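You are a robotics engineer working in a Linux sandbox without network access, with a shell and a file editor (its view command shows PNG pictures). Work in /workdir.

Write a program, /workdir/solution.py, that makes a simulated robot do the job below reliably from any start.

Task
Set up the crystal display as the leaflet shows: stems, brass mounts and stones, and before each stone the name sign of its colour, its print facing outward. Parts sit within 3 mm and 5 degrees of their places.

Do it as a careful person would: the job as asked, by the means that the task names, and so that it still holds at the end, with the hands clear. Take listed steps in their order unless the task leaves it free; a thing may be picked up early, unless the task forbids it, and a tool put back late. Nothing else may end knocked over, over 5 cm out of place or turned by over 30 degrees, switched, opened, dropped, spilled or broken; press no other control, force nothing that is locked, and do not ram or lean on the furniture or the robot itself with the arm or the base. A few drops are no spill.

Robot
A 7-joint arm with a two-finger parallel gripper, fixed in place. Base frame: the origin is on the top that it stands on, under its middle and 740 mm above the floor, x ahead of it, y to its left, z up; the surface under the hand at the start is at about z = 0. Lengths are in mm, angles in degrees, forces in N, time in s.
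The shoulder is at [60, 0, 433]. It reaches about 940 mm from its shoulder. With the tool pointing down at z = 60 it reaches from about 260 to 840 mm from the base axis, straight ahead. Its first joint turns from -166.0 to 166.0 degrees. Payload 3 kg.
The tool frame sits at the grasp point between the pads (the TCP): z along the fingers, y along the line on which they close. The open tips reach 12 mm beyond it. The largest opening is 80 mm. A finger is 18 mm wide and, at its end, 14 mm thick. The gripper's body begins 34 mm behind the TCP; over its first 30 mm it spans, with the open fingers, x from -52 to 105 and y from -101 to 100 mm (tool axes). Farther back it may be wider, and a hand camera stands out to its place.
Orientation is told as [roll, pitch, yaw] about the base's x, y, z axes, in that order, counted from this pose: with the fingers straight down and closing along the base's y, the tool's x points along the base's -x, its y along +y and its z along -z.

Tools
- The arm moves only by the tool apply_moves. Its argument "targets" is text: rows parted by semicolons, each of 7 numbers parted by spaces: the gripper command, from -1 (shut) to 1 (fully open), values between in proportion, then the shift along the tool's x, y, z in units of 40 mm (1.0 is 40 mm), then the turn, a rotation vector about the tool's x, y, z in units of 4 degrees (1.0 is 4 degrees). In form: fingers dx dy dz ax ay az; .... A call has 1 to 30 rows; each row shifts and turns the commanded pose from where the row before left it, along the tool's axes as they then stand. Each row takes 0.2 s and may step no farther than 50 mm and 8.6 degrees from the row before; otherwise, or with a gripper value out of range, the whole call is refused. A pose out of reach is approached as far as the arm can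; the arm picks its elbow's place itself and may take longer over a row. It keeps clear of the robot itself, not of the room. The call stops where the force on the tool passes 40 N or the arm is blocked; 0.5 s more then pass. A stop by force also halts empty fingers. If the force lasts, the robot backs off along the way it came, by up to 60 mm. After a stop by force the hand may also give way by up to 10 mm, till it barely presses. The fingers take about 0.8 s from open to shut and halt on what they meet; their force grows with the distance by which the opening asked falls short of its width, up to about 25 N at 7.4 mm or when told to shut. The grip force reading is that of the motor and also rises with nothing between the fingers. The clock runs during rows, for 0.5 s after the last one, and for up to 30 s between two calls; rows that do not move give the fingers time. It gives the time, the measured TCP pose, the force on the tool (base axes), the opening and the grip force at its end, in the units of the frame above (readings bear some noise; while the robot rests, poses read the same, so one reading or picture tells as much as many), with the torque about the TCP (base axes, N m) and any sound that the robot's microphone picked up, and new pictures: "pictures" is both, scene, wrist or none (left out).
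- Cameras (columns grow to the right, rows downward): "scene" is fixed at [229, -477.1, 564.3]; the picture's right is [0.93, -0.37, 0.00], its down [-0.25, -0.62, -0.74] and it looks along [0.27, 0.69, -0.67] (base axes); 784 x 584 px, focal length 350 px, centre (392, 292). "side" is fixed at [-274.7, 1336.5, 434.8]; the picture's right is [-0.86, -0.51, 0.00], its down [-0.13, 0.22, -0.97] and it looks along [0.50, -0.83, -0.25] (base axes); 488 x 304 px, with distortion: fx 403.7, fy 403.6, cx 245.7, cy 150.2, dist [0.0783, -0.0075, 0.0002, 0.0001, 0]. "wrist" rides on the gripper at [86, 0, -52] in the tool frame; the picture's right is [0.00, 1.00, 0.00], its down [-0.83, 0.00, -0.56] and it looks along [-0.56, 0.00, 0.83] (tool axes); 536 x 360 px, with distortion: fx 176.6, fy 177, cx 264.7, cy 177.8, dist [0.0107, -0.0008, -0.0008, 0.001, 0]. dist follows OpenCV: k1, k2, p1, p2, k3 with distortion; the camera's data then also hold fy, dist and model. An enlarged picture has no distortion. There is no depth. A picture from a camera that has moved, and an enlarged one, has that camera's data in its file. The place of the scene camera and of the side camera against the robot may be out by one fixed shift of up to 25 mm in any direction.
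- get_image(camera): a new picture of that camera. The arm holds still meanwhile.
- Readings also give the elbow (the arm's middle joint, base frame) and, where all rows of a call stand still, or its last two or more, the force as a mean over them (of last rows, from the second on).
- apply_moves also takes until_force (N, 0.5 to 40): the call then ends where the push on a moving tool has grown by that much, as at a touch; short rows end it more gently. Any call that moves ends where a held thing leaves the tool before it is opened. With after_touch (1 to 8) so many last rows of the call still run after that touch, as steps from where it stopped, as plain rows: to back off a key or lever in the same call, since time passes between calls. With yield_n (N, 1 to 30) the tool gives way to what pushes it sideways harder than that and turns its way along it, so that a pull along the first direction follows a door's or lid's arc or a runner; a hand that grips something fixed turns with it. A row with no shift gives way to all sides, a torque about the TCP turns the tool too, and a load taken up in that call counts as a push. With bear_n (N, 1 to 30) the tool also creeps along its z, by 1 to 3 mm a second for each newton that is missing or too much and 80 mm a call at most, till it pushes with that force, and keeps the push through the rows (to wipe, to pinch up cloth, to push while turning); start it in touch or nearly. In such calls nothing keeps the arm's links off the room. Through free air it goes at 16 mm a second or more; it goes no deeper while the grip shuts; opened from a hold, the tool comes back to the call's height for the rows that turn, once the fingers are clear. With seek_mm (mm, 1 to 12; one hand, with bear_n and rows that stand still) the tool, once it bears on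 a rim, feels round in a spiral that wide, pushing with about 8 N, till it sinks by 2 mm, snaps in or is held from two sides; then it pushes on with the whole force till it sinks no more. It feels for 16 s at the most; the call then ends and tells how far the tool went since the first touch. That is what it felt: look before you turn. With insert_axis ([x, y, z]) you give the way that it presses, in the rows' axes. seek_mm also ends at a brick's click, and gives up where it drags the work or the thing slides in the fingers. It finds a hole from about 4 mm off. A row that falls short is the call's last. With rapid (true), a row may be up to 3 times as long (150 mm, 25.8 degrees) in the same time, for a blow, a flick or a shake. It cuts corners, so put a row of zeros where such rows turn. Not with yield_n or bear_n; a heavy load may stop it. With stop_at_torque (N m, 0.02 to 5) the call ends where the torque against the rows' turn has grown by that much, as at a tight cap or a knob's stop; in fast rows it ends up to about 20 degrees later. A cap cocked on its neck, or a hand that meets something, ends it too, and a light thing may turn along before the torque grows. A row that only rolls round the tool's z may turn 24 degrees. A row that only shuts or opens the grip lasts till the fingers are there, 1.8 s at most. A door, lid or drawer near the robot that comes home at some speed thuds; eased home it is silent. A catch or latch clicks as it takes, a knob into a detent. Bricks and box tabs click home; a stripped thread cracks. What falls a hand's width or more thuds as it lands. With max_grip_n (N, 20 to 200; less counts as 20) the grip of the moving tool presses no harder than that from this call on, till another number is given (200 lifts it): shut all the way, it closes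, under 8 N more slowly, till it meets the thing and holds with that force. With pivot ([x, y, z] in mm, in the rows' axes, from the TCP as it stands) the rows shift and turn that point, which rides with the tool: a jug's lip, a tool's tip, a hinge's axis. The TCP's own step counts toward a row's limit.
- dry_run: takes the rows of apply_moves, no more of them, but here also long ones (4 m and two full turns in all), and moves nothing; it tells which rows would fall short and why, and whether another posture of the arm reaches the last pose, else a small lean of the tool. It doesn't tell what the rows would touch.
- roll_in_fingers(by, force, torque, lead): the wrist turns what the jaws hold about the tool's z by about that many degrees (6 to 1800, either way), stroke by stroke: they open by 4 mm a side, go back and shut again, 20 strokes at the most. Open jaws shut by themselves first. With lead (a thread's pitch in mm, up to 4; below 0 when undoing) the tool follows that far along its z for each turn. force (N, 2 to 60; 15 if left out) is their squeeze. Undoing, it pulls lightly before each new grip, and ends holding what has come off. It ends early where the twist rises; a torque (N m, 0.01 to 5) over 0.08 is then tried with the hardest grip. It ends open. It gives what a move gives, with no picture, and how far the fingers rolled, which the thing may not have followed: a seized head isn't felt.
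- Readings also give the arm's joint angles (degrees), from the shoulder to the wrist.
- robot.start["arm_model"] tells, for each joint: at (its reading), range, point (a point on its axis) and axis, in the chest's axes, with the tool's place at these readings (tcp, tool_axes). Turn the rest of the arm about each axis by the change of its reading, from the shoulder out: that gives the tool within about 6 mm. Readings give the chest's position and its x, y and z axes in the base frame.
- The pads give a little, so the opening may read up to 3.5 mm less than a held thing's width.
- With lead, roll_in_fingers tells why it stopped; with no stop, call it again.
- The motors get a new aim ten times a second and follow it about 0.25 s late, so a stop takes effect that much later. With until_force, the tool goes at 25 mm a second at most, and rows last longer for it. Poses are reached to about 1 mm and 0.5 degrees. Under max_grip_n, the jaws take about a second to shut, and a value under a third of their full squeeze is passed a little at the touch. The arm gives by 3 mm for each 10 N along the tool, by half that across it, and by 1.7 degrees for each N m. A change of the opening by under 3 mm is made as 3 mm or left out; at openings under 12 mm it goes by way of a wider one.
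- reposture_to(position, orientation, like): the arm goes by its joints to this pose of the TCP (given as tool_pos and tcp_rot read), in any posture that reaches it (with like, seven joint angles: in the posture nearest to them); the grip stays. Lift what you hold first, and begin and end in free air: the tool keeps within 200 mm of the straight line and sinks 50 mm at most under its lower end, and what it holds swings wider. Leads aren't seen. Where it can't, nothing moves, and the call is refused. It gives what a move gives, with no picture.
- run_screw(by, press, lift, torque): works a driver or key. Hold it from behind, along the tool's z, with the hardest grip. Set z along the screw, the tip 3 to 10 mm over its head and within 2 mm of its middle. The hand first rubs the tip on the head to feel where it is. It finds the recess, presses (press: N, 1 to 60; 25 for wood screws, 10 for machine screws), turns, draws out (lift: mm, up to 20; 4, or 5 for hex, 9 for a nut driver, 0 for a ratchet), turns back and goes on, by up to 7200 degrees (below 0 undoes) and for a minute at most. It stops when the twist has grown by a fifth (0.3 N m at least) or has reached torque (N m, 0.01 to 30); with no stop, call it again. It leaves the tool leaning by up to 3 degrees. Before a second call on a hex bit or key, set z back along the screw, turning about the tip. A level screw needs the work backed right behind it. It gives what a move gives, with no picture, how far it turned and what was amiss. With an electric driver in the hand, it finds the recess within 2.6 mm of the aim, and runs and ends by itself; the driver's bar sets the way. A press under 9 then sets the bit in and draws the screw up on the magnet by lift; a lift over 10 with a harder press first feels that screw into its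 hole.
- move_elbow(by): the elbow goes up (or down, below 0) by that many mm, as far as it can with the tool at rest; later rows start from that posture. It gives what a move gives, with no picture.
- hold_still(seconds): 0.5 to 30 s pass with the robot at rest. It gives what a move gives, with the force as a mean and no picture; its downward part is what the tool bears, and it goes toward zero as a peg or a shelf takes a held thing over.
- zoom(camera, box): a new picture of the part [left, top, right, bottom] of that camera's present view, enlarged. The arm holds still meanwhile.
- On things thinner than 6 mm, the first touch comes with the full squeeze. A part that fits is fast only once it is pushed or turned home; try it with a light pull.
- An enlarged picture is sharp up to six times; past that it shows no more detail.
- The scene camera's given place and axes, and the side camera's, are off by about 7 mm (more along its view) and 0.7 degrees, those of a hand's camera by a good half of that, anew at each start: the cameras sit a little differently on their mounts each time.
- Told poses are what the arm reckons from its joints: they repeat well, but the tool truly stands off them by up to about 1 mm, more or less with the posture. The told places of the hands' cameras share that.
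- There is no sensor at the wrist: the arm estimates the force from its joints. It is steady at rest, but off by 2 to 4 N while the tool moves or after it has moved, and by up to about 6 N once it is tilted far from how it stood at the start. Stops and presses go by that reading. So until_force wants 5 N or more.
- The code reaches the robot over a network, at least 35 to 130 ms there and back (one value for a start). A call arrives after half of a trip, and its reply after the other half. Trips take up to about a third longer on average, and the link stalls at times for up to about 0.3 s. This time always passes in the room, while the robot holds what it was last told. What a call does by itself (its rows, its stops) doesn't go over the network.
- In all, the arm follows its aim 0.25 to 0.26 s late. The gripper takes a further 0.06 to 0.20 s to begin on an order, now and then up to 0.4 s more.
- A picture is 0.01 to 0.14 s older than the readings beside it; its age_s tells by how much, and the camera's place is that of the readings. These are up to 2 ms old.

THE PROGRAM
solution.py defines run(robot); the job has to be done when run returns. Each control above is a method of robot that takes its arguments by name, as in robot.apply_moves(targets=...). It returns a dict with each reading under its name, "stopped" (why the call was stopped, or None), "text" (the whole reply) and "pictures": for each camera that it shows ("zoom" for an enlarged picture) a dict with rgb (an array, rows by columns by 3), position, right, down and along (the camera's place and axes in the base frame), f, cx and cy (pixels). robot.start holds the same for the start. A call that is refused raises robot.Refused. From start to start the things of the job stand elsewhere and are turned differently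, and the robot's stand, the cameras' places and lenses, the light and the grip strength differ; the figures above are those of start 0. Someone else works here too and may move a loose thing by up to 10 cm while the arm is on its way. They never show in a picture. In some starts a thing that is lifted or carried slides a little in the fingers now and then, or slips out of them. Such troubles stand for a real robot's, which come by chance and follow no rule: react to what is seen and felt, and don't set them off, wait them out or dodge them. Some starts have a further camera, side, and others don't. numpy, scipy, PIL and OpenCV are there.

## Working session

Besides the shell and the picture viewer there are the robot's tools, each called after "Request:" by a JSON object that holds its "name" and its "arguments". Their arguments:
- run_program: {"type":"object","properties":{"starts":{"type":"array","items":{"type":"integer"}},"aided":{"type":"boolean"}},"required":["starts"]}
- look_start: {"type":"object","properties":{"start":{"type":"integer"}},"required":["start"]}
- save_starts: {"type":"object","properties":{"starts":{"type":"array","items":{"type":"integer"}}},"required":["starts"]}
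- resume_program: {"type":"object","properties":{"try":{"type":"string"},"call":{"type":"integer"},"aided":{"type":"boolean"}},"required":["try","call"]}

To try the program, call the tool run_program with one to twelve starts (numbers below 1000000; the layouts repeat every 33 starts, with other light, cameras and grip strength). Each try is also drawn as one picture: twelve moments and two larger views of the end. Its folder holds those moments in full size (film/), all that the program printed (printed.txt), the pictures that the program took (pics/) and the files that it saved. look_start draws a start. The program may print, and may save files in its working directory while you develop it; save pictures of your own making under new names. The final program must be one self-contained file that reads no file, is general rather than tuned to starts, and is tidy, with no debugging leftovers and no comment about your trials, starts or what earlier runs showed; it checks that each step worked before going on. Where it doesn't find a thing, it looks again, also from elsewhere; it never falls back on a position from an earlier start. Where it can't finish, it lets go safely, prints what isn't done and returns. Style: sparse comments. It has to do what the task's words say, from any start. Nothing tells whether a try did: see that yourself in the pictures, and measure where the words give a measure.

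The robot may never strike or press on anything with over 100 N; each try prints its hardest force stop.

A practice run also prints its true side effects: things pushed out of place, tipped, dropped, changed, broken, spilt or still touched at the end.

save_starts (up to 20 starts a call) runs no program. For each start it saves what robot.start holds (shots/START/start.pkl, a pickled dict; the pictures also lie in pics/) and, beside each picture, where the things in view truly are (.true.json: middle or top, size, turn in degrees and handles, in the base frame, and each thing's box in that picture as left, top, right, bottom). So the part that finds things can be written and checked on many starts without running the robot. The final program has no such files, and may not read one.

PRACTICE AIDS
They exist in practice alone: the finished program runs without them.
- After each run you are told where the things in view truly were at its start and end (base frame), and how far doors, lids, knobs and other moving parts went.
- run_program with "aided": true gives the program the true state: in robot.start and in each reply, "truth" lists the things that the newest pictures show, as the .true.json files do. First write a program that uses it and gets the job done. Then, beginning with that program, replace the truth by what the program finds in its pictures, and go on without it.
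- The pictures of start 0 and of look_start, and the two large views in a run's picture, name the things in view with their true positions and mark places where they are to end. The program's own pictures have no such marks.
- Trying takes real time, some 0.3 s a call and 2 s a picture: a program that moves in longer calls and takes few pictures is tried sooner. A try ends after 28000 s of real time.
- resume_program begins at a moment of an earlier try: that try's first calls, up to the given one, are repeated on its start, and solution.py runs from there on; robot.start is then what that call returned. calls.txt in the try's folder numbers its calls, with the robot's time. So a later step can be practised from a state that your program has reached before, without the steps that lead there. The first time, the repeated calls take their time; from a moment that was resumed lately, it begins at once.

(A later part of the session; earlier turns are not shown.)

```bash
cd /workdir && cat src/70_job.py; sed -n '/def fit_corners/,$p' dev/src_031/40_fit.py
```

```text
# ---------------------------------------------------------------- looking over the table

class Trouble(Exception):
    """A step did not work as planned."""


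class Mishap(Trouble):
    what = ''

    def __init__(self, part):
        super().__init__('the %s %s' % (part, self.what))
        self.part = part


class Missing(Mishap):
    what = 'is not where it was'


class Askew(Mishap):
    what = 'sits askew'


FOUND = 0.45
SURVEY = np.array([0, -34, 0, 142, 0, 82, 0.0])
LETTERED = 0.2


def convincing(score, overlap):
    """Whether a part is there, by the score of its edges and the overlap of its outline."""
    return score * overlap > 0.25 and (score > FOUND or overlap > 0.8)


class Surveyor:
    """Moves the wrist camera about and keeps the scene up to date."""

    def __init__(self, robot):
        self.arm = Arm(robot)
        self.scene, self.views, self.rng = None, [], np.random.default_rng(0)
        self.part = self.grip = self.held = self.taken = self.meant = None
        self.last_seen, self.lost, self.failed = {}, [], []

    def balls(self):
        balls = hand_balls(self.arm.opening)
        return np.r_[balls, balls_of(self.part.shape, self.held)] if self.part else balls

    def gripping(self):
        return -min(3.8, self.grip.width / 2) < self.arm.opening - self.grip.width < 2.5

    def check_grip(self):
        part = self.part
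        if part:
            part.T = self.arm.T @ self.held
            if not self.gripping():
                self.arm.open_to(0)
            if self.arm.opening < min(3.0, self.grip.width / 2):
                self.part = None
                raise Missing(part)

    def follow(self, way):
        for a, b in zip(way, way[1:]):
            for q in np.linspace(a, b, int(np.ceil((abs(b - a) / [45, 35, 45, 35, 50, 50, 120]).max())) + 1)[1:]:
                there = self.arm.hop(q)
                self.check_grip()
                if not there or np.linalg.norm(link_frames([q, self.arm.q])[0][:, 3:5].T @ [1, -1], axis=0).max() > 45:
                    return False
        return True

    def travel(self, q):
        arm = self.arm
        for _ in range(4):
            blocks = self.scene.blocks(self.part) + self.scene.room
            way = Router(self.balls(), blocks, [self.scene.low]).route(arm.q, q)
            if way and self.follow(way):
                return
            if arm.stopped:
                raise Trouble('stopped on the way: %s' % arm.stopped)
            if not way:
                arm.slide(shifted(arm.T, 30 * Z), until_force=15)
        if arm.miss(tool_pose(q)) > 6:
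            raise Trouble('found no way')

    def see(self, pts, distance=260.0, wish=along(-Z, 70), stay=0.0, border=1.15):
        """A picture of some points, wide if no border is given; the arm stays if it sees them from near enough."""
        eye = self.arm.T @ CAMERA
        c = apply(inv(eye), pts)
        near = [b.moved(self.arm.T).grown(4) for b in hand_blocks(self.arm.opening)] + STAND
        inner = (pts + 3 * pts.mean(0)) / 4
        if not ((abs(c[:, :2]) < c[:, 2:] * [1.4, 0.95]).all() and np.linalg.norm(c, axis=1).mean() < stay
                and not any(b.hides(eye[:3, 3], pts).any() for b in near)
                and not any(b.grown(6).hides(eye[:3, 3], inner).any() for b in self.scene.blocks())):
            q = plan_view(self.scene, pts, distance, self.arm.q, self.balls(), wish)
            if q is None:
                raise Trouble('found no place to look from')
            self.travel(q)
        return self.arm.look(pts if border else None, border)

    def sweep(self, near=None, known=(), reach=540.0, nooks=False):
        """Wide pictures of what the known views don't show of the mat, those near a point first."""
        scene = self.scene
        pts = mat_grid(scene.table, 10, 35.0, 25).reshape(-1, 3)
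        for thing in scene.things[1:] if nooks else ():
            x, y, _ = thing.shape.blocks[0].half
            rim = apply(thing.T, frame(-x - 6, x + 6, -y - 6, y + 6, 6))
            top = level_grid(thing.T, (10 - x, x), (10 - y, y), thing.shape.height + 5, 30.0)
            pts = np.r_[pts, top.reshape(-1, 3), np.linspace(rim, np.roll(rim, 1, 0), 8, False).reshape(-1, 3)]
        pts = pts[np.min([b.distance(pts) for b in scene.blocks()], 0) > (4 if nooks else 25)]
        pts = pts[(apply(inv(scene.leaflet.T), pts)[:, 0] < 0) | (abs(apply(inv(scene.leaflet.T), pts)[:, 1]) > 230)]
        pts = pts[PLATE.grown(-30 * nooks * (X + Y)).distance(pts + 75 * Z) > 0]
        apart = np.linalg.norm(pts[:, None] - pts, axis=-1)

        def hidden(view):
            return ~view.sees(pts, scene.blocks()) | (np.linalg.norm(pts - view.eye, axis=1) > reach)

        todo, tries = np.all([np.ones(len(pts), bool)] + [hidden(v) for v in known], 0), np.zeros(len(pts))
        while todo.any():
            crowd = (apart < 110) @ todo.astype(int)
            merit = crowd if near is None else 4 * np.minimum(crowd, 15) - np.linalg.norm(pts - near, axis=1)
            k = np.where(todo, merit, -np.inf).argmax()
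            if near is None and crowd[k] < 8:
                return
            patch = pts[todo & (apart[k] < 110)]
            tries += apart[k] < 60
            todo &= tries < 1 + nooks
            try:
                view = self.see(patch, 290 if nooks else 340, border=None)
            except Trouble:
                continue
            todo &= hidden(view)
            yield view

    def survey(self):
        arm = self.arm
        heading = np.degrees(np.arctan2(*(arm.T[:3, 3] - SHOULDER)[1::-1]))
        arm.hop(np.r_[heading, SURVEY[1:]])
        for heading in np.linspace(-90, 90, 7)[::1 if heading < 0 else -1]:
            if arm.hop(np.r_[heading, SURVEY[1:]]):
                self.views.append(arm.look())
        self.scene = Scene(self.views)

    def calibrate(self):
        base = self.scene.base
        views = [self.see(base.points, far, along(base.T[:3, :3] @ way))
                 for far, way in ((260, (1, 0, -1.2)), (300, (0, 1, -3)), (240, (-1, 0, -2)), (300, (0, -1, -1.2)))]
        for spread in ((12, 12, 8, 3), (2, 2, 2, 1)):
            fits = [fit(BASE, base.T, [v], FREE[[0, 1, 2, 5]], spread, STAND) for v in views]
            good = [k for k, f in enumerate(fits) if f.score > 0.45]
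            if len(good) < 3:
                raise Trouble('the base is not where it seemed')
            self.arm.error, base.T = calibrate([views[k] for k in good], [fits[k].T for k in good],
                                               self.arm.error, STAND)
            for view in self.views + views:
                view.mount(self.arm.error)
        self.views += list(self.sweep(known=self.views + views, reach=800.0))
        self.scene = Scene(self.views + views)
        self.scene.base.T = base.T

    def refit(self, thing, views, spread, blocks=None):
        blocks = self.scene.blocks(thing) if blocks is None else blocks
        return fit(thing.shape, thing.T, views, level_ways(thing.shape, thing.T), spread, blocks)

    def find_again(self, thing):
        """Looks for a rack or the base that is not where it seemed."""
        scene, views = self.scene, []
        for view in self.sweep(thing.middle):
            views.append(view)
            found = find_block(thing.shape, views, scene.table, scene.mat, scene.blocks(thing, *scene.parts))
            if found.score > 0.62 and found.seen > 0.6:
                flip = thing.shape is not BASE and found.T[:3, 0] @ thing.T[:3, 0] < 0
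                thing.T = found.T @ upright(0, 0, 0, 180 * flip)
                return
        raise Trouble('a rack or the base was not found')

    def see_rack(self, rack, height, wish):
        for again in (False, True):
            if again:
                self.find_again(rack)
            view = self.see(np.r_[rack.points, rack.points + (height - rack.shape.height) * Z], 300, wish())
            found = self.refit(rack, [view], (10, 10, 4))
            if found.score > 0.5:
                rack.T = found.T
                return view
        raise Trouble('a rack was not found')

    def count_stems(self):
        rack = self.scene.stem_rack

        def wish():
            return along(rack.T[:3, 0] * np.sign(rack.T[:3, 0] @ (rack.middle - SHOULDER)) - 1.2 * Z, 25)

        view = self.see_rack(rack, 135, wish)
        merits = np.zeros((len(STEM_SEATS), len(STEM_LENGTHS)))
        for (i, seat), (length, kind) in itertools.product(enumerate(STEM_SEATS), STEMS.items()):
            found = fit(kind.shape, rack.T @ seat, [view], FREE[[0, 1, 3, 4]], (1, 1, 1, 1), rack.blocks)
            merits[i, np.equal(STEM_LENGTHS, length)] = (found.score - 0.4) * (length - 15)
        for i, k in zip(*optimize.linear_sum_assignment(-merits)):
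            kind = STEMS[STEM_LENGTHS[k]]
            self.scene.parts.append(Thing(kind.shape, STEM_SEATS[i], kind, holder=rack))

    def count_signs(self):
        rack = self.scene.sign_rack
        if rack.T[:3, 0] @ self.scene.table[:3, 0] < 0:
            rack.T = rack.T @ upright(0, 0, 0, 180)
        signs = [Thing(SIGN.shape, seat, SIGN, holder=rack) for seat in SIGN_SEATS]
        self.scene.parts += signs
        view = self.see_rack(rack, 45, lambda: facing(-rack.T[:3, 0]))
        misses = []
        for sign in signs:
            miss = self.print_misses(sign, view)
            for _ in range(2):
                if miss is None:
                    miss = self.print_misses(sign, self.see(sign.points, 250, facing(-sign.T[:3, 0])))
                if miss is None:
                    sign.local = sign.seat = sign.seat @ upright(0, 0, 0, 180)
            sign.unread = miss is None
            misses.append(np.zeros(len(TINTS)) if sign.unread else miss)
        for i, k in zip(*optimize.linear_sum_assignment(misses)):
            signs[i].colour = list(TINTS)[k]

    def band(self, sign, view, low, high):
        """The colours of a band across a sign's front, if the view shows it."""
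        y, z = np.meshgrid(np.linspace(-19.5, 19.5, 27), np.linspace(low, high, 15))
        pts = apply(sign.T, np.c_[np.full(y.size, -2), y.ravel(), z.ravel()])
        pts = pts[view.sees(pts, self.scene.blocks(sign))]
        return view.colours(pts) if len(pts) > 100 and unit(sign.middle - view.eye) @ sign.T[:3, 0] > 0.22 else None

    def lettering(self, sign, view):
        """How strongly light and dark alternate where a sign's name should be."""
        bands = [self.band(sign, view, z, z + 5) for z in (17, 19.5, 22)]
        ripples = [abs(np.diff(np.log(rgb.sum(1) + 40), 2)) for rgb in bands if rgb is not None]
        return max((np.percentile(ripple, 70) for ripple in ripples), default=0.0)

    def print_misses(self, sign, view):
        """How far the ground colour of a sign's front is from that of each print, or None if no print shows."""
        rgb = self.band(sign, view, 14, 30)
        if rgb is None:
            return None
        r, g, b = np.log((rgb + 6) / (self.scene.mat + 6)).T
        misses = ((np.median([r - b, 2 * g - r - b], 1) - list(TINTS.values())) ** 2).sum(1)
        return misses if misses[:-1].min() < 0.08 or self.lettering(sign, view) > LETTERED else None

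    def read_sign(self, sign, views):
        """Turns a sign's pose over to where the views show its name; an unread one is taken to face away."""
        readings = []
        for T in [sign.T] + [sign.T @ SIGN.shape.over(axis) for axis in (Z, X, Y)]:
            sign.T = T
            readings.append(max(((self.lettering(sign, v), v, T) for v in views), key=lambda r: r[0]))
        lettering, view, sign.T = max(readings, key=lambda r: r[0])
        misses = self.print_misses(sign, view)
        if lettering > LETTERED and misses is not None:
            others = [p.colour for p in self.scene.parts if p.kind is SIGN and p is not sign]
            sign.colour = min((miss, c) for miss, c in zip(misses, TINTS) if c not in others)[1]
            sign.unread = False
        else:
            sign.T = min(readings if sign.unread else readings[:1], key=lambda r: r[0])[2]

    def read_leaflet(self):
        leaflet = self.scene.leaflet
        lower = frame(0, SHEET_HEIGHT / 2, -SHEET_WIDTH / 2, SHEET_WIDTH / 2, 0)
        for far, aside in ((330, 0), (300, 0.4), (300, -0.4), (420, 0)):
            view = self.see(apply(leaflet.T @ SHEET, lower), far, along(leaflet.T[:3, :3] @ [1, aside, -0.9], 25))
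            leaflet.T = self.refit(leaflet, [view], (12, 12, 2)).T
            design = read_design(view, leaflet.T)
            if design:
                return design
        raise Trouble('the leaflet could not be read')

    def forget(self, part):
        for thing in [p for p in self.scene.parts if p.rests_on(part)]:
            self.last_seen[thing.kind.name, thing.colour] = thing.middle
            self.lost.append((thing.kind, thing.colour))
            self.scene.parts.remove(thing)

    def twin(self, thing):
        return next((p for p in self.scene.parts if p.kind is thing.kind and p.colour and p.colour == thing.colour), None)

    def notice(self, view):
        """Adds the upright mounts and stones that a view shows unaccounted for; tells whether there were any."""
        scene, news = self.scene, False
        for blob in [b for b in Backdrop(scene, view).blobs() if b.grain < 2.5][:6]:
            score, thing = scene.explain(blob, [view])
            if score < 0.42 or any(np.linalg.norm(p.middle - thing.middle) < 15 for p in scene.parts):
                continue
            twin = self.twin(thing)
            if twin:
                if twin.holder or twin is self.part or self.shown(twin, view):
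                    continue
                scene.parts.remove(twin)
            scene.parts.append(thing)
            news = True
        return news

    def shown(self, part, view):
        """Whether a wide view shows something in a loose part's place, or None if that is out of its sight."""
        pts = (part.points[::3] + part.middle) / 2
        if not view.sees(pts, [b.grown(3) for b in self.scene.blocks(part)]).all():
            return None
        return bool((stands_out(view.colours(pts), self.scene.mat_in(view)) > 0.5).mean() >= 0.25)

    def miss(self, view):
        """Forgets the loose parts nearby that a wide view doesn't show in their places."""
        scene, count = self.scene, len(self.scene.parts)
        for part in [p for p in scene.parts if not p.holder and np.linalg.norm(p.middle - view.eye) < 330]:
            if self.shown(part, view) is False:
                self.forget(part)
        return len(scene.parts) < count

    def gather(self, views):
        """Takes a closer look at whatever stands on the mat unaccounted for."""
        scene, spots = self.scene, []
        for blob in sorted((b for v in views for b in Backdrop(scene, v).blobs()), key=lambda b: b.grain):
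            spot = blob.view.on_level(blob.uv, 22)[0]
            if all(np.linalg.norm(spot - s) > 35 for _, s in spots):
                score, thing = scene.explain(blob, views)
                if score > 0.12:
                    spots.append((score, thing.middle))
        for _, spot in sorted(spots, key=lambda s: (s[0] < 0.28, np.arctan2(s[1][1], s[1][0]))):
            if self.scene.missing() and all(np.linalg.norm(p.middle - spot) > 25 for p in scene.parts):
                self.notice(self.see(spot + corners(box((-45, -45, -25), (45, 45, 40))), 330, stay=600))

    def identify(self, spot, wanted):
        """Looks at a spot from three sides and adds the wanted part that is there, however it lies."""
        scene, backdrops = self.scene, []
        border = 1 + max(kind.shape.radius for kind, _ in wanted) / 22
        for _ in range(3):
            wish = unlike([spot - b.view.eye for b in backdrops])
            backdrops.append(Backdrop(scene, self.see(spot + ring(25, 0, 8), 230, wish, border=border)))
        found = [(scene.pose_of(kind, spot, backdrops), kind, colour) for kind, colour in wanted]
        (score, overlap, T), kind, colour = max(found, key=lambda f: f[0][0] * f[0][1])
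        if convincing(score, overlap):
            thing = Thing(kind.shape, T, kind, colour)
            if kind is SIGN:
                self.read_sign(thing, [b.view for b in backdrops])
            scene.parts.append(thing)

    def search(self, kind, colour):
        """Looks for a part, from where it was last seen outward; tells whether it turned up."""
        before, spots = self.scene.missing().count((kind, colour)), []
        near = self.last_seen.get((kind.name, colour), self.scene.base.middle) * [1, 1, 0]
        for view in self.sweep(near, reach=420.0, nooks=True):
            self.miss(view)
            for blob in Backdrop(self.scene, view).blobs(on_wood=True)[:4]:
                wanted = [w for k, w in enumerate(self.scene.missing())
                          if may_be(*w, blob.colour) and w not in self.scene.missing()[:k]]
                if (wanted and blob.grain < 3 and COVERED.distance(blob.spot) > 0
                        and all(np.linalg.norm(blob.spot - s) > 25 for s in spots)):
                    spots.append(blob.spot)
                    with contextlib.suppress(Trouble):
                        self.identify(blob.spot, wanted)
                if self.scene.missing().count((kind, colour)) < before:
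                    return True
        return False

    def recover(self):
        """Looks for what has just gone astray, which may lie in the way."""
        while self.lost and not self.part:
            wanted = self.lost.pop()
            if wanted in self.scene.missing():
                self.search(*wanted)

    def take_stock(self):
        self.survey()
        self.calibrate()
        self.count_stems()
        design = self.read_leaflet()
        self.count_signs()
        self.gather(self.views)
        for view in self.sweep(self.scene.base.middle, self.views) if self.scene.missing() else ():
            self.gather([view])
            if not self.scene.missing():
                break
        self.lost = self.scene.missing()
        self.recover()
        return design
def fit_corners(T, views, pivot):
    """Moves a sign that is seen edge-on in its own plane, till its corners lie on edges that all the views show."""
    plane, marks = apply(T, np.mgrid[0:1, -70:70:0.2, -50:70:0.2].T[:, :, 0]), []
    for view in views:
        image = cv2.blur(view.smooth, (7, 1))
        step = np.roll(image, 1, 0) - np.roll(image, -1, 0)
        short = np.linalg.norm([step, 1.5 * (step - cv2.blur(step, (31, 1)))], axis=3).min(0)
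        edge = strength(1.6 * short / (np.linalg.norm(cv2.blur(image, (1, 11)), axis=2) + 40))
        marks.append(view.sample(view.project(plane), ndimage.gaussian_filter1d(edge, 1.2, 0)))
    along, up, swing = np.mgrid[-12:12.1:0.5, -18:8.1:0.5, -36:36.1].reshape(3, -1, 1)
    eye, pivot = (apply(inv(T), p) @ [0, 1, 1j] for p in (views[0].eye, pivot))
    spin = np.exp(1j * np.radians(swing))
    foot = pivot + along + 1j * up - pivot * spin
    eye = (eye - foot) / spin
    sides = np.clip(np.c_[-eye.imag, eye.real - 25, eye.imag - 34, -25 - eye.real] / 14, 0, 1) ** 3
    both, either = (f(sides, np.roll(sides, 1, 1)) for f in (np.minimum, np.maximum))
    cells = 5 * (foot + spin * [-24.8 + 0.2j, 24.8 + 0.2j, 24.8 + 33.8j, -24.8 + 33.8j] + 70 + 50j)
    marked = ndimage.map_coordinates(np.min(marks, 0), [cells.imag, cells.real], order=0)
    score = (np.where(both > 0, both, either > 0) * (marked - 0.3)).sum(1, keepdims=True)
    k = (score - 0.045 * np.log(1 + along ** 2 + up ** 2 + swing ** 2 / 2)).argmax()
    return T @ pose([0, foot[k, 0].real, foot[k, 0].imag], turn(X, swing[k, 0]))


def calibrate(views, poses, error, blocks):
    """The camera's error on its mount and the base's pose, from views in which the base was fitted."""
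    terms = []
    for view, T in zip(views, poses):
        e = Edges(BASE, T, view, blocks)
        off, sure = e.offsets(1.5)
        terms.append((e, e.uv + off[:, None] * e.normal, np.sqrt(sure * e.weight / e.weight.mean())))
    start = upright(*poses[0][:2, 3], 0, yaw_of(poses[0]))

    def residuals(v):
        out = [v[:3] / 6, v[3:6] / 0.8, v[9:] / 0.4]
        for (e, uv, w), slack in zip(terms, v[9:].reshape(-1, 3)):
            pts = apply(start @ upright(*v[6:8], 0, v[8]), e.own) + slack
            miss = ((e.view.mount(twist(v[:6])).project(pts) - uv) * e.normal).sum(1)
            out.append(0.4 * w * np.arctan(miss))
        return np.concatenate(out)

    v = np.r_[error[:3, 3], rotvec(error[:3, :3]), np.zeros(3), np.ravel([T[:3, 3] - start[:3, 3] for T in poses])]
    v = optimize.least_squares(residuals, v, method='lm', max_nfev=3000).x
    return twist(v[:6]), start @ upright(*v[6:8], 0, v[8])
```

```bash
cd /workdir && ls runs | grep 033; cat dev/e44.py; cat dev/cut.sh; grep -n -v -E '^\s*$' runs/033_start138/printed.txt | cut -c1-170 | sed -n '1,400p' | grep -n -E 'Trouble|TAKE|PUT|IDENT|READ|SQUARED|CASE|Not done|EVAL' | head -120
```

```text
033_start134
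033_start138
033_start143
033_start147

def build(self):
    self.places = places_of(self.take_stock())
    signs = self.places[:5]
    self.make_room()
    signs.sort(key=self.urgency)
    self.complete(signs)
    self.attempt(self.inspect)
    self.places = signs
Builder.build=build
_gr=Handler.grasp;CASES=[(15,0),(-15,0),(0,11),(8,11),(-25,4),(-8,12),(25,0),(0,0),(4,0),(-4,6)];DONE=set()
def grasp(self,part,plan):
    if part.colour in DONE or not plan.grip.edge_on or plan.grip.drop: return _gr(self,part,plan)
    sw,up=CASES[(len(DONE)+5*(self.scene.base.T[0,3]>385))%len(CASES)];DONE.add(part.colour);print('EXP swing',sw,'slide',up)
    at=shifted(plan.take.at@pose(R=turn(Y,sw)),up*Z)
    _gr(self,part,plan._replace(take=plan.take._replace(at=at)));return plan.held
Handler.grasp=grasp
_sq=Handler.square_up
def square_up(self,mouth):
    s=Arm.slide
    def sl(a,*x,**k):
        r=s(a,*x,**k)
        if k.get('until_force') in (6,12): print('EXP   z %.1f F'%(a.T-mouth)[2,3],a.force.round(),bool(a.stopped),versus(SIGN,self.part.colour,a.T@self.held))
        return r
    Arm.slide=sl
    try: _sq(self,mouth)
    finally: Arm.slide=s
Handler.square_up=square_up
#!/bin/sh
# cut.sh RUN_startS 'from pattern' lines [width]
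sed -n "/$2/,\$p" /workdir/runs/$1/printed.txt | grep -vE "^\s+slide.*\]  miss|fit#.*(hold_in|sits|measure)|^$" | sed -E "s/  +/ /g; s/'until_force': //; s/stopped in row.*changed.*/STOP/; s/ w [0-9.]+//; s/ F \[[^]]*\]//" | cut -c1-${4:-110} | head -$3
45:45:TAKE green sign [ 516. -111.   11.] cost 2.5 (90, 28, 4, 0, 0, (0, 0), 0.0, 0.0) tilt 4/9 lean 0 t=106
59:59:PUT green sign [336.   11.5  23. ] on block t=140
81:81:SQUARED 32 green sign moved [-0.5  0.1 -3.9] err [ 0.4 -1.9 -4.8] lean 1/12
122:122:Trouble: the green sign sits askew
123:123:TAKE green sign [335.  13.  27.] cost 2.5 (270, 28, 4, 0, 0, (0, 0), 0.0, 0.0) tilt 31/20 lean 11 t=184
135:135:PUT green sign [336.   11.5  23.3] on block t=203
156:156:SQUARED 44 green sign moved [ 0.1  4.9 -0.4] err [ 0.3 -0.6  0.7] lean 1/0
177:177:TAKE purple sign [573. -54.  11.] cost 4.4 (270, 28, 4, 0, 0, (0, 0), 0.0, 0.0) tilt 15/30 lean 0 t=241
192:192:PUT purple sign [248.2  98.8  23. ] on block t=265
220:220:SQUARED 54 purple sign moved [ 0.4 -3.2 -4.7] err [ 6.1 -5.8 -4.8] lean 0/15
241:241:TAKE yellow sign [545. -82.  10.] cost 1.2 (90, 28, 4, 0, 0, (0, 0), 0.0, 0.0) tilt 0/0 lean 0 t=306
252:252:PUT yellow sign [423.3 -77.   22.9] on block t=322
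272:272:SQUARED 64 yellow sign moved [ -0.1  -0.1 -10.2] lean 1/?
291:291:TAKE pink sign [629.   3.  11.] cost 4.2 (270, 28, 4, 0, 0, (0, 0), 0.0, 0.0) tilt 28/20 lean 0 t=359
307:307:Trouble: the pink sign stayed behind
308:308:TAKE pink sign [629.   3.  11.] cost 4.2 (90, 28, 4, 0, 0, (0, 0), 0.0, 0.0) tilt 20/20 lean 0 t=382
321:321:PUT pink sign [291.7  55.4  23. ] on block t=402
348:348:SQUARED 78 pink sign moved [-0.2  0.8 -1.5] err [-0.3 -0.2  0.3] lean 0/0
372:372:TAKE blue sign [601. -26.  11.] cost 1.6 (90, 28, 4, 0, 0, (0, 0), 0.0, 0.0) tilt 35/10 lean 0 t=443
385:385:PUT blue sign [379.6 -32.9  22.7] on block t=460
```

```bash
cd /workdir && cat dev/log.py dev/log2.py dev/truthlog.py | cut -c1-220; sh dev/cut.sh 033_start138 'PUT purple sign' 200 130 | grep -v -E '^ ?(hop|travel|look)' | head -120
```

```text
import pickle,time,traceback,sys
np.set_printoptions(suppress=True,precision=2,linewidth=160)
_look=Arm.look;SHOTS=[];IDENTS=[];FITS=[];T0=time.time()
def look(self,around=None,border=1.15):
    v=_look(self,around,border);v.n=len(SHOTS);d=v.__dict__.copy();del d['smooth'];d['rgb']=cv2.imencode('.png',v.rgb)[1] if v.n<0 else v.rgb;d['truth']=list(LAST);SHOTS.append(('',d));return v
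Arm.look=look
SHAPES={id(BASE):'BASE',id(STEM_RACK):'STEM_RACK',id(SIGN_RACK):'SIGN_RACK',id(LEAFLET):'LEAFLET',id(SIGN.shape):'SIGN.shape',id(MOUNT.shape):'MOUNT.shape'}
SHAPES.update({id(k.shape):'STEMS[%d].shape'%n for n,k in STEMS.items()});SHAPES.update({id(k.shape):'STONES["%s"].shape'%n for n,k in STONES.items()})
_fit=fit
def fit(shape,T,views,ways,spread,blocks=(),trust=None,lengthwise=False):
    f=_fit(shape,T,views,ways,spread,blocks,trust,lengthwise);who=sys._getframe(1).f_code.co_name
    if who in('refit','refined'): who=sys._getframe(2).f_code.co_name
    if who[0]!='<' and who not in('explain','count_stems','find_block','pose_of'):
        v=views[-1];name=SHAPES.get(id(shape),'?')
        FITS.append((v.n,who,name,T,f.T,np.array(ways),spread,trust,list(map(tuple,blocks)),v.T))
        A=v.tool[:3,:3].T if 'hold' in who else np.eye(3)
        print('   fit#%d %s %s score %.2f seen %.2f d'%(v.n,who,name[:14],f.score,f.seen),A@(apply(f.T,shape.middle)-apply(T,shape.middle)),A@rotvec(f.T[:3,:3]@T[:3,:3].T))
    return f
_slide=Arm.slide
def slide(self,goal,step=20.0,rest=0,**o):
    a=self.T;r=_slide(self,goal,step,rest,**o)
    print('   slide',goal[:3,3]-a[:3,3],o or '','miss',self.T[:3,3]-goal[:3,3],'F',self.force.round(1),'w %.1f'%self.opening,self.stopped or '',self.reply.get('sound') or '')
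    return r
Arm.slide=slide
_hop=Arm.hop
def hop(self,q):
    if not hasattr(self.robot,'_rp'):
        rp=self.robot._rp=self.robot.reposture_to
        def wrapped(**k):
            try: return rp(**k)
            except Exception as e: print('   REFUSED',e,self.q.round(),np.round(k['like']),np.round(k['position']),np.round(k['orientation']));raise
        self.robot.reposture_to=wrapped
    r=_hop(self,q)
    if not r or abs(self.q-q).max()>10: print('   hop',r,(self.q-q).round(),self.stopped)
    return r
Arm.hop=hop
def dump(S):
    sc=S.scene
    pickle.dump((SHOTS,S.arm.error,dict(table=sc.table,mat=sc.mat,things=[t.T for t in sc.things],parts=[(p.kind.name,p.shape.height,p.colour,p.T) for p in sc.parts]),FITS,IDENTS),open('shots.pkl','wb'))
    print('END real %.0f clock %.0f'%(time.time()-T0,S.arm.reply['clock']));print('\n'*3000)
_ex=Scene.explain
def explain(self,blob,views,*a):
    s,t=_ex(self,blob,views,*a)
    if len(views)==1 and t: print('   blob#%d'%blob.view.n,blob.colour,'%.2f'%s,t,t.T[:3,3].round(1),round(yaw_of(t.T)),'tilt %d'%angle(t.T[:3,2],Z))
    return s,t
Scene.explain=explain
_pm=Surveyor.print_misses
def pm(self,sign,view):
    r=_pm(self,sign,view);print('   print#%d'%view.n,None if r is None else r.round(2));return r
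Surveyor.print_misses=pm

def _wrap(cls,name,before=None,after=None):
    f=getattr(cls,name)
    def g(self,*a,**k):
        if before: before(self,*a)
        r=f(self,*a,**k)
        if after: after(self,r,*a)
        return r
    setattr(cls,name,g)
clock=lambda s:'t=%.0f'%s.arm.reply['clock']
_wrap(Handler,'grasp',lambda s,p,plan:print('TAKE',p,p.T[:3,3].round(),'cost %.1f'%plan.cost,tuple(plan.grip),'tilt %d/%d'%(angle(plan.take.at[:3,2],-Z),angle(plan.leave.at[:3,2],-Z)),'lean %d'%lean_of(p.T),clock(s)))
_wrap(Handler,'put',lambda s,h,seat:print('PUT',s.part,((h.T@seat) if h else seat)[:3,3].round(1),'on',(h if h.kind else 'block') if h else 'mat',clock(s)))
_wrap(Handler,'feel_in',None,lambda s,r,mouth,home,n:print('FEEL',s.part,r,(s.arm.T-mouth)[:3,3],'toolx',mouth[:2,0].round(1),'pecks',PECKS[0]))
_wrap(Handler,'hold_in',None,lambda s,r,v:print('SLID' if r else 'HOLD',[w.n for w in v],s.part,s.held[:3,3].round(1),versus(s.part.kind,s.part.colour,s.part.T)))
_wrap(Handler,'square_up',lambda s,m:setattr(s,'_h',s.held),lambda s,r,m:print('SQUARED',len(SHOTS),s.part,'moved',(inv(s._h)@s.held)[:3,3].round(1),versus(SIGN,s.part.colour,s.part.T)))
_wrap(Handler,'sits',None,lambda s,r,p,v:print('SITS' if r else 'NOTSITS',p,(p.T-p.home)[:3,3]+(p.T-p.home)[:3,:3]@p.shape.middle,'lean %.1f'%lean_of(p.T),'sway %.1f'%np.linalg.norm(p.sway),[w.n for w in v],versus(p.kind
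_wrap(Handler,'stroke',lambda s,p,q,st:print('STROKE',p,(st[2]-st[1])[:3,3].round(1),'tilt %d'%angle(st[1][:3,2],-Z),clock(s)))
_wrap(Handler,'nudge',None,lambda s,r,v,d,f:print('SHOVE',d.round(1),'went',r.round(1)))
_wrap(Handler,'drag',lambda s,h,d:print('DRAG',h,d,h.holder.T[:3,3],yaw_of(h.holder.T)),lambda s,r,h,d:print('DRAGGED',h.holder.T[:3,3],yaw_of(h.holder.T)))
_wrap(Surveyor,'notice',None,lambda s,r,v:r and print('NOTICE #%d'%v.n,s.scene.parts[-1],s.scene.parts[-1].T[:3,3].round()))
_wrap(Surveyor,'search',lambda s,k,c:print('SEARCH',k.name,c,'#%d'%len(SHOTS),clock(s)),lambda s,r,k,c:print('SEARCHED',r,'#%d'%len(SHOTS)))
_wrap(Surveyor,'read_sign',None,lambda s,r,p,v:print('READ' if len(v)>1 or p.unread else '  read',p,'unread' if p.unread else 'read','lean %.0f'%lean_of(p.T),'front',-p.T[:3,0].round(1)))
_wrap(Handler,'push',None,lambda s,r,p,*a:print('PUSH',p,r,p.middle.round()))
_wrap(Builder,'rescue',lambda s,p,o:print('RESCUE',p,'real %.0f'%(time.time()-T0)))
_wrap(Builder,'dig_out',lambda s,p,*o:print('DIG',p,'real %.0f'%(time.time()-T0)))
def snap(sc): return dict(table=sc.table,mat=sc.mat,things=[t.T for t in sc.things],parts=[(p.kind.name,p.shape.height,p.colour,p.T) for p in sc.parts])
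def ident(sc,r,kind,spot,bd):
    m=apply(r[2],kind.shape.middle);colour=next((c for c,k in STONES.items() if k is kind),None)
    print('IDENT #%d'%bd[0].view.n,kind.name,colour or '','score %.2f ov %.2f'%r[:2],m.round(),versus(kind,colour,r[2]))
    IDENTS.append(([b.view.n for b in bd],spot,(kind.name,kind.shape.height,colour),snap(sc),r,true_of(kind,colour,m)))
_wrap(Scene,'pose_of',None,ident)
_wrap(Surveyor,'forget',lambda s,p:print('FORGET',p,p.T[:3,3].round(),clock(s)))
_wrap(Surveyor,'take_stock',None,lambda s,r:print('STOCK',r,'base',s.scene.base.T[:3,3],yaw_of(s.scene.base.T),[(str(p),p.T[:2,3].round().tolist()) for p in s.scene.parts if not p.holder],clock(s)))
PECKS=[0];BUILDER=[];_nt=next_try
def next_try(tried,spread):
    PECKS[0]=len(tried)+1;return _nt(tried,spread)
def evaluate(B):
    B.arm.robot.get_image(camera='scene');bad=[];Bi=inv(B.scene.base.T);goals=[]
    for p in B.places:
        T=p.seat;q=p
        while q.below: q=q.below;T=q.seat@T
        goals.append((p.kind.name,p.colour,apply(T,p.kind.shape.middle)))
    worst=0
    for t in LAST:
        c=apply(Bi,t['centre']);g=[c-m for k,col,m in goals if k in t['name'] and (col or '') in t['name']]
        if g:
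            d=min(g,key=np.linalg.norm);worst=max(worst,np.linalg.norm(d))
            if np.linalg.norm(d)>2.4 or t['tilt']>3 or ('sign' in t['name'] and abs(wrap(t['yaw']+90-yaw_of(B.scene.base.T)))>4): bad.append((t['name'],d.round(1).tolist(),t['tilt']))
    print('FINAL',[(t['name'],t['centre'],t['yaw'],t['tilt']) for t in LAST])
    print('EVAL',len(LAST),'worst %.1f'%worst,bad or 'OK')
def run(robot):
    watch(robot);B=Builder(robot);BUILDER[:]=[B]
    try:
        try: B.build()
        except Trouble as t: print('Not done:',t)
        B.finish();print('BASE',B.scene.base.T[:3,3],yaw_of(B.scene.base.T));evaluate(B)
    except Exception: print(traceback.format_exc())
    dump(B)

KNOWN={};TILT={};LAST=[]
def true_of(kind,colour,p):
    c=[t for t in LAST if kind.name in t['name'] and (colour or '') in t['name']]
    return min(c,key=lambda t:np.linalg.norm(t['centre']-p)) if c else None
def versus(kind,colour,T):
    m=apply(T,kind.shape.middle);t=true_of(kind,colour,m)
    return 'err %s lean %.0f/%d'%((m-t['centre']).round(1),lean_of(T),t['tilt']) if t else 'lean %.0f/?'%lean_of(T)
def watch(robot):
    def note(r):
        if r.get('truth'): LAST[:]=r['truth']
        for t in r.get('truth') or []:
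            c=np.array(t['centre']);L=KNOWN.setdefault(t['name'],[])
            if not L or min(np.linalg.norm(c-p) for p in L)>3:
                if L: print('      truth',t['name'],c,'yaw',t['yaw'],'tilt',t['tilt'])
                L.append(c)
            if 'sign' in t['name'] and abs(c[2]-40)<2:
                if abs(t['tilt']-TILT.get(t['name'],0))>1: print('TILT',t['name'],t['tilt'],'t=%.0f'%r.get('clock',0));TILT[t['name']]=t['tilt']
    note(robot.start)
    for name in ('zoom','get_image','apply_moves','reposture_to'):
        def mk(f,name):
            def g(**k):
                r=f(**k);note(r)
                if 'heard' in r['text'] or 'sound' in r['text'] or 'microph' in r['text']: print('      SOUND',{k:v for k,v in r.items() if 'sound' in k or 'hear' in k})
                return r
            return g
        setattr(robot,name,mk(getattr(robot,name),name))
PUT purple sign [248.2 98.8 23. ] on block t=265
 truth purple name sign [432. 56. 112.] yaw -43.0 tilt 10
 truth purple name sign [264. 84. 114.] yaw -45.0 tilt 15
 fit#49 check_seat BASE score 0.95 seen 0.37 d [0.16 0.08 0.21] [ 0. 0. -0.04]
 truth purple name sign [246. 102. 72.] yaw -45.0 tilt 15
 slide [-17.6 17.75 -42.98] {8} miss [-0.7 0.05 0.68] 
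 fit#50 check_seat BASE score 0.88 seen 0.20 d [ 0.33 -0.08 0. ] [0. 0. 0.08]
 truth purple name sign [252. 107. 71.] yaw -45.0 tilt 15
 slide [ 6.59 5.37 -0.68] {8} miss [ 0.11 -0.47 0.18] 
 truth purple name sign [252. 108. 54.] yaw -45.0 tilt 15
 slide [ 0. 0. -29.78] {6} miss [ 0.6 0.2 12.68] STOP
EXP z 4.7 True err [ 2.6 -3.4 -0.1] lean 0/15
 slide [ -0.31 -0.23 -14.68] {12} miss [ 0.41 0.13 14.68] STOP
EXP z 4.7 True err [ 2.7 -3.5 -0.1] lean 0/15
 truth purple name sign [252. 108. 68.] yaw -45.0 tilt 15
 truth purple name sign [261. 117. 73.] yaw -45.0 tilt 15
 slide [8.49 8.49 4.8 ] {8} miss [ 0.91 -0.09 1. ] 
 slide [-9.4 -8.4 -5.8] {8} miss [-1.1 -0.2 -0.3] 
 truth purple name sign [243. 100. 87.] yaw -45.0 tilt 15
 slide [-7.39 -8.29 19.5 ] {8} miss [ 0.09 0.49 -0.6 ] 
 slide [ 8.4 8. -18.6] {8} miss [ 0.2 -0.5 0.3] 
 fit#53 square_up SIGN.shape score 0.53 seen 1.52 d [0.41 0.15 0.03] [0.03 0.03 0. ]
SQUARED 54 purple sign moved [ 0.4 -3.2 -4.7] err [ 6.1 -5.8 -4.8] lean 0/15
 truth purple name sign [243. 104. 56.] yaw -45.0 tilt 14
 slide [ -8.5 -3.41 -11.96] {8} miss [ 0.3 -0.09 0.26] 
 truth purple name sign [243. 105. 50.] yaw -45.0 tilt 14
 slide [ 0. 0. -5.76] {6} miss [-0.5 0.3 -0.94] 
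 truth purple name sign [243. 105. 45.] yaw -45.0 tilt 14
 slide [ 0. 0. -10.56] {7} miss [0.1 0. 5.76] STOP
FEEL purple sign True [-0.1 0.21 -9.24] toolx [-0.6 0.6] pecks 1
 fit#55 check_seat BASE score 0.87 seen 0.14 d [-0.72 -0.4 -0.29] [ 0. 0. -0.08]
 print#55 None
 read purple sign read lean 0 front [-0.7 -0.7 -0. ]
SITS purple sign [0.32 0.1 0.04] lean 2.4 sway 1.0 [54, 55] err [ 4.3 -5.4 -5. ] lean 2/14
EXP swing 0 slide 11
TAKE yellow sign [545. -82. 10.] cost 1.2 (90, 28, 4, 0, 0, (0, 0), 0.0, 0.0) tilt 0/0 lean 0 t=306
 fit#57 check_seat SIGN_RACK score 0.89 seen 0.45 d [-0.99 -0.42 0.21] [ 0. 0. -0.09]
 slide [ -1.3 -0.13 -39.7 ] {10} miss [0.1 0.13 0.2 ] 
 fit#58 check_seat SIGN_RACK score 0.84 seen 0.39 d [ 0.27 -0.1 0.13] [ 0. 0. -0.01]
 slide [ 0.15 -0.19 -14.98] {10} miss [ 0.25 -0.11 -0.12] 
 slide [ 0. 0. 18.] {25} miss [-0.5 0.2 -0.4] 
 slide [ 0.5 -0.2 70.4] {25} miss [ 0.5 -0.2 0.4] 
PUT yellow sign [423.3 -77. 22.9] on block t=322
 fit#59 check_seat BASE score 0.92 seen 0.49 d [-0.13 0.57 0. ] [0. 0. 0.06]
 slide [ 0.2 0.67 -40.57] {8} miss [ 0.5 -0.17 -0.83] 
 fit#60 check_seat BASE score 0.88 seen 0.29 d [-0.12 -0.13 0.2 ] [ 0. 0. -0.]
 slide [-6.27 -5.61 1.03] {8} miss [-0.43 0.21 0.27] 
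 slide [ 0. 0. -29.97] {6} miss [ 0.9 -0.9 18.57] STOP
EXP z 10.6 True lean 0/?
 slide [ -0.57 0.49 -20.57] {12} miss [ 0.37 -0.49 20.47] STOP
EXP z 10.5 True lean 0/?
 slide [-8.49 -8.49 4.8 ] {8} miss [ 0.09 0.29 -0.1 ] 
 slide [ 8.4 8.2 -4.7] {8} miss [-0.3 -0.3 0.6] 
 slide [ 8.79 8.79 18.6 ] {8} miss [ 0.01 -0.19 -0.2 ] 
 slide [ -8.5 -8.3 -19. ] {8} miss [ 0.3 -0.4 0.2] 
 fit#63 square_up SIGN.shape score 0.50 seen 1.77 d [-0.22 0.02 0.02] [0.03 0.03 0. ]
SQUARED 64 yellow sign moved [ -0.1 -0.1 -10.2] lean 1/?
 slide [ 5.04 6.88 -12.47] {8} miss [-0.14 0.02 -0.63] 
 slide [ 0. 0. -4.87] {6} miss [0. 0.2 0.77] 
 slide [ 0. 0. -12.27] {7} miss [ 0.2 -0.1 8.77] STOP
 slide [ 0. 0. -8.77] {15} miss [0.5 0.2 8.37] STOP
FEEL yellow sign True [ 0.56 0.32 -6.63] toolx [ 0.7 -0.7] pecks 1
 fit#65 check_seat BASE score 0.90 seen 0.25 d [ 0.14 0.5 -0.09] [0. 0. 0.07]
 print#65 [6.22 4.06 2.46 5.29 0.16]
 read yellow sign read lean 0 front [-0.7 -0.7 -0. ]
SITS yellow sign [-0.2 0.66 -0.26] lean 0.4 sway 0.6 [64, 65] lean 0/?
EXP swing 8 slide 11
TAKE pink sign [629. 3. 11.] cost 4.2 (270, 28, 4, 0, 0, (0, 0), 0.0, 0.0) tilt 28/20 lean 0 t=359
 fit#67 check_seat SIGN_RACK score 0.88 seen 0.27 d [0.04 0.56 0.01] [0. 0. 0.07]
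 slide [ -0.27 -0.1 -39.88] {10} miss [-0.13 -0.4 0.48] 
 fit#68 check_seat SIGN_RACK score 0.90 seen 0.25 d [ 0.56 -0.22 -0.52] [ 0. 0. -0.04]
 slide [ -7.15 8.66 -21.89] {10} miss [-0.35 -0.56 -0.21] 
 slide [ 0. 0. 18.] {25} miss [ 0.1 0. -0.6] stopped in row 2: the held thing left the tool; the commanded pose is now the measure
 slide [-0.2 0. 70.6] {15} miss [ 0.1 -0.3 -0.2] 
 fit#69 check_seat SIGN_RACK score 0.79 seen 0.26 d [-0.38 0.03 0.55] [0. 0. 0.06]
Trouble: the pink sign stayed behind
TAKE pink sign [629. 3. 11.] cost 4.2 (90, 28, 4, 0, 0, (0, 0), 0.0, 0.0) tilt 20/20 lean 0 t=382
 fit#71 check_seat SIGN_RACK score 0.86 seen 0.30 d [-0.28 -0.23 0.18] [ 0. 0. -0.07]
 slide [ -0.74 0.32 -39.54] {10} miss [0.14 0.58 0.54] 
 fit#72 check_seat SIGN_RACK score 0.78 seen 0.28 d [ 0.3 -0.33 0.13] [ 0. 0. -0.06]
 slide [ -7.92 7.18 -32.29] {10} miss [ 0.32 0.12 -0.81] 
 truth pink name sign [629. 3. 42.] yaw -45.0 tilt 0
 slide [ 0. 0. 16.] {25} miss [-0.8 -0.3 -0.9] 
 truth pink name sign [630. 3. 113.] yaw -45.0 tilt 0
 slide [ 0.8 0.3 70.9] {25} miss [0.1 0.2 0.1] 
PUT pink sign [291.7 55.4 23. ] on block t=402
 truth pink name sign [482. 79. 110.] yaw -45.0 tilt 6
 truth pink name sign [292. 56. 110.] yaw -45.0 tilt 0
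 fit#73 check_seat BASE score 0.95 seen 0.34 d [ 0.33 -0.68 0.25] [ 0. 0. -0.06]
 truth pink name sign [293. 54. 70.] yaw -45.0 tilt 0
 slide [ 0.64 -1.01 -39.72] {8} miss [ 0.76 -0.69 0.42] 
 fit#74 check_seat BASE score 0.92 seen 0.23 d [-0.54 0.29 -0.14] [0. 0. 0.04]
 truth pink name sign [298. 62. 70.] yaw -45.0 tilt 0
 slide [ 4.34 6.59 -0.56] {8} miss [-0.04 0.81 0.36] 
 truth pink name sign [296. 62. 49.] yaw -45.0 tilt 0
 slide [ 0. 0. -29.36] {6} miss [-1.1 0.6 9.16] STOP
EXP z 1.2 True err [ 0.1 -0.5 1.3] lean 0/0
 slide [ 1.04 -0.81 -11.16] {12} miss [-0.94 0.81 11.16] STOP
EXP z 1.2 True err [ 0.2 -0.5 1.3] lean 0/0
 truth pink name sign [297. 62. 63.] yaw -45.0 tilt 0
 truth pink name sign [288. 54. 68.] yaw -45.0 tilt 0
 slide [-8.47 -8.51 4.82] {8} miss [-0.43 0.01 -0.12] 
 slide [ 8.9 8.5 -4.7] {8} miss [0.1 0.2 0.1] 
 truth pink name sign [305. 71. 82.] yaw -45.0 tilt 0
 slide [ 8.37 8.31 19.08] {8} miss [-0.07 -0.11 -0.68] 
 slide [ -8.4 -8.4 -18.5] {8} miss [-0.2 0. -0.1] 
 fit#77 square_up SIGN.shape score 0.72 seen 2.23 d [-0.03 -0.27 -0.06] [-0.18 -0.18 0. ]
SQUARED 78 pink sign moved [-0.2 0.8 -1.5] err [-0.3 -0.2 0.3] lean 0/0
 truth pink name sign [293. 56. 51.] yaw -45.0 tilt 0
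 slide [ -4.23 -6.76 -12.1 ] {8} miss [0.83 0.36 0.6 ] 
 truth pink name sign [292. 55. 46.] yaw -45.0 tilt 0
 slide [ 0. 0. -5.2] {6} miss [ 0.2 -0.1 0.6] 
 truth pink name sign [293. 55. 40.] yaw -45.0 tilt 0
 slide [ 0. 0. -12.1] {7} miss [0. 0.2 6. ] STOP
FEEL pink sign True [ 0.43 -0.14 -9. ] toolx [ 0.7 -0.7] pecks 1
 fit#79 check_seat BASE score 0.79 seen 0.11 d [ 0.39 -0.32 -0.42] [ 0. 0. -0.1]
 print#79 None
 read pink sign read lean 0 front [-0.7 -0.7 -0. ]
SITS pink sign [0.17 0.51 0.64] lean 0.7 sway 0.7 [78, 79] err [-0.9 0.3 0.4] lean 1/0
EXP swing -25 slide 4
```

```bash
cd /workdir && sh dev/cut.sh 033_start138 'PUT blue sign' 900 150 | grep -E 'Trouble|TAKE|PUT|IDENT|READ|read |print#|SITS|SQUARED|SEARCH|FORGET|Not done|EVAL|FEEL|PUSH|RESCUE|DIG' | head -90
```

```text
PUT blue sign [379.6 -32.9 22.7] on block t=460
SQUARED 88 blue sign moved [-0.6 6. -8.7] err [-10.4 8.8 -6.3] lean 1/25
FEEL blue sign True [-1.14 0.56 -7.34] toolx [ 0.7 -0.7] pecks 2
 print#89 None
 read blue sign read lean 0 front [-0.7 -0.7 -0. ]
NOTSITS blue sign [ 0. -0. -0.] lean 0.0 sway 0.0 [88, 89] err [-8.5 9.5 -9.6] lean 0/28
 print#90 [0.44 0.42 0.9 0.05 2.9 ]
 read blue sign read lean 0 front [-0.7 -0.7 -0. ]
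NOTSITS blue sign [ 0. -0. -0.] lean 0.0 sway 0.0 [88, 89, 90] err [-8.6 9.9 -9.5] lean 0/28
 print#91 None
 read blue sign read lean 0 front [-0.7 -0.7 -0. ]
NOTSITS blue sign [ 0. -0. -0.] lean 0.0 sway 0.0 [89, 90, 91] err [-8.5 9.3 -9.1] lean 0/28
Trouble: the blue sign is not where it was
FORGET blue sign [379. -33. 23.] t=522
SEARCH sign blue #92 t=522
IDENT #95 sign score 0.78 ov 0.62 [244. 104. 45.] err [-0.4 -0.1 0.4] lean 13/13
 print#97 None
READ blue sign read lean 13 front [-0.7 -0.7 -0. ]
SEARCHED True #98
RESCUE blue sign real 524
PUSH blue sign False [244. 104. 45.]
DIG blue sign real 567
TAKE mount [174. 164. 0.] cost 7.8 (0, 23, 39, 1.0, 0.0, (0, 6), 0.0, 0.0) tilt 30/29 lean 0 t=546
PUT mount [312.3 508.3 0. ] on mat t=600
RESCUE blue sign real 618
PUSH blue sign False [244. 104. 45.]
DIG blue sign real 658
TAKE mount [217. -18. 0.] cost 5.0 (0, 23, 39, 0.0, 0.0, (0, 0), 0.0, 0.0) tilt 39/39 lean 0 t=617
Trouble: the mount is not where it was
FORGET mount [217. -18. 0.] t=658
SEARCH mount None #106 t=658
IDENT #107 mount score 0.72 ov 0.92 [145. -69. 13.] err [-0.3 -0.1 0.1] lean 0/0
SEARCHED True #110
RESCUE blue sign real 706
PUSH blue sign False [244. 104. 45.]
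DIG blue sign real 744
TAKE pink sign [292. 55. 24.] cost 4.1 (270, 28, 4, 0, 0, (0, 0), 0.0, 0.0) tilt 20/20 lean 0 t=675
PUT pink sign [ 515.9 -111. 10.5] on block t=724
SQUARED 118 pink sign moved [ 0.4 -0.2 -0.4] err [ 0.1 1. -0.6] lean 0/0
FEEL pink sign True [-0.02 0.1 -8.83] toolx [-0.7 0.7] pecks 1
 print#119 [0.22 0.01 2.23 0.54 2.87]
 read pink sign read lean 0 front [-0.7 -0.7 -0. ]
SITS pink sign [0.19 0.12 0.15] lean 0.9 sway 0.5 [118, 119] err [-1.1 0.8 -0.6] lean 1/0
RESCUE blue sign real 834
PUSH blue sign False [244. 104. 45.]
DIG blue sign real 871
TAKE green sign [336. 11. 23.] cost 2.2 (270, 28, 4, 0, 0, (0, 0), 0.0, 0.0) tilt 20/20 lean 0 t=766
PUT green sign [543.8 -82. 10.2] on block t=811
SQUARED 128 green sign moved [ 0.1 1.7 -0.3] err [-0.1 -0.4 -0.4] lean 0/0
FEEL green sign True [ 0.21 -0.37 -8.94] toolx [-0.7 0.7] pecks 1
 print#129 [3.09 2.44 0.03 1.63 1.9 ]
 read green sign read lean 0 front [-0.7 -0.7 -0. ]
SITS green sign [-0.06 1.13 0.45] lean 0.8 sway 1.0 [128, 129] err [-0.3 0.9 -0.1] lean 1/0
RESCUE blue sign real 965
PUSH blue sign False [244. 104. 45.]
DIG blue sign real 998
PUSH blue sign False [244. 104. 45.]
TAKE green sign [544. -81. 11.] cost 2.3 (270, 28, 4, 0, 0, (0, 0), 0.0, 0.0) tilt 20/20 lean 0 t=854
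PUT green sign [335.6 11.9 22.7] on block t=903
Trouble: the green sign is not where it was
FORGET green sign [511. -48. 96.] t=906
SEARCH sign green #133 t=906
IDENT #134 sign score 0.67 ov 0.80 [386. -41. 49.] err [-1.8 0.7 -0.2] lean 29/29
 print#136 [0.37 0.93 1.99 0.12 5.14]
READ green sign read lean 29 front [-0.7 -0.7 -0.1]
SEARCHED True #137
TAKE green sign [393. -46. 34.] cost 3.1 (270, 28, 4, 0, 0, (0, 0), 0.0, 0.0) tilt 6/30 lean 29 t=918
PUT green sign [335.6 11.9 22.7] on block t=941
SQUARED 145 green sign moved [0.2 3.1 0.7] err [-200.6 80. 26.7] lean 1/25
FEEL green sign True [ 0.48 -0.17 -8.99] toolx [-0.6 0.6] pecks 1
 print#146 None
 read green sign read lean 0 front [-0.7 -0.7 -0. ]
SITS green sign [-0.52 0.26 0.02] lean 0.5 sway 0.6 [145, 146] err [-193.5 83.6 4.9] lean 0/25
TAKE pink sign [ 516. -111. 11.] cost 3.8 (270, 28, 4, 0, 0, (0, 0), 0.0, 0.0) tilt 10/10 lean 0 t=982
PUT pink sign [292.2 55.1 22.9] on block t=1005
SQUARED 155 pink sign moved [0.1 0. 0.9] err [-0.9 0.1 0.4] lean 0/0
FEEL pink sign True [-0.18 -0.11 -8.96] toolx [-0.7 0.7] pecks 1
 print#156 None
 read pink sign read lean 0 front [-0.7 -0.7 -0. ]
SITS pink sign [-0.38 0.22 0.33] lean 0.1 sway 0.4 [155, 156] err [-0.4 -0. 0.2] lean 0/0
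RESCUE blue sign real 1193
PUSH blue sign False [244. 104. 45.]
DIG blue sign real 1235
TAKE pink sign [292. 55. 23.] cost 3.8 (270, 28, 4, 0, 0, (0, 0), 0.0, 0.0) tilt 20/20 lean 0 t=1049
PUT pink sign [ 516.4 -110.1 10.2] on block t=1098
SQUARED 165 pink sign moved [ 0.4 0.2 -0.5] err [ 0.1 0.6 -0. ] lean 0/0
FEEL pink sign True [-0.13 -0.49 -9.2 ] toolx [-0.7 0.7] pecks 1
 print#166 [0.23 0.01 2.22 0.55 2.85]
 read pink sign read lean 0 front [-0.7 -0.7 -0. ]
SITS pink sign [-0.41 0.11 0.33] lean 0.8 sway 0.6 [165, 166] err [-0.3 1.7 -0.7] lean 1/0
```

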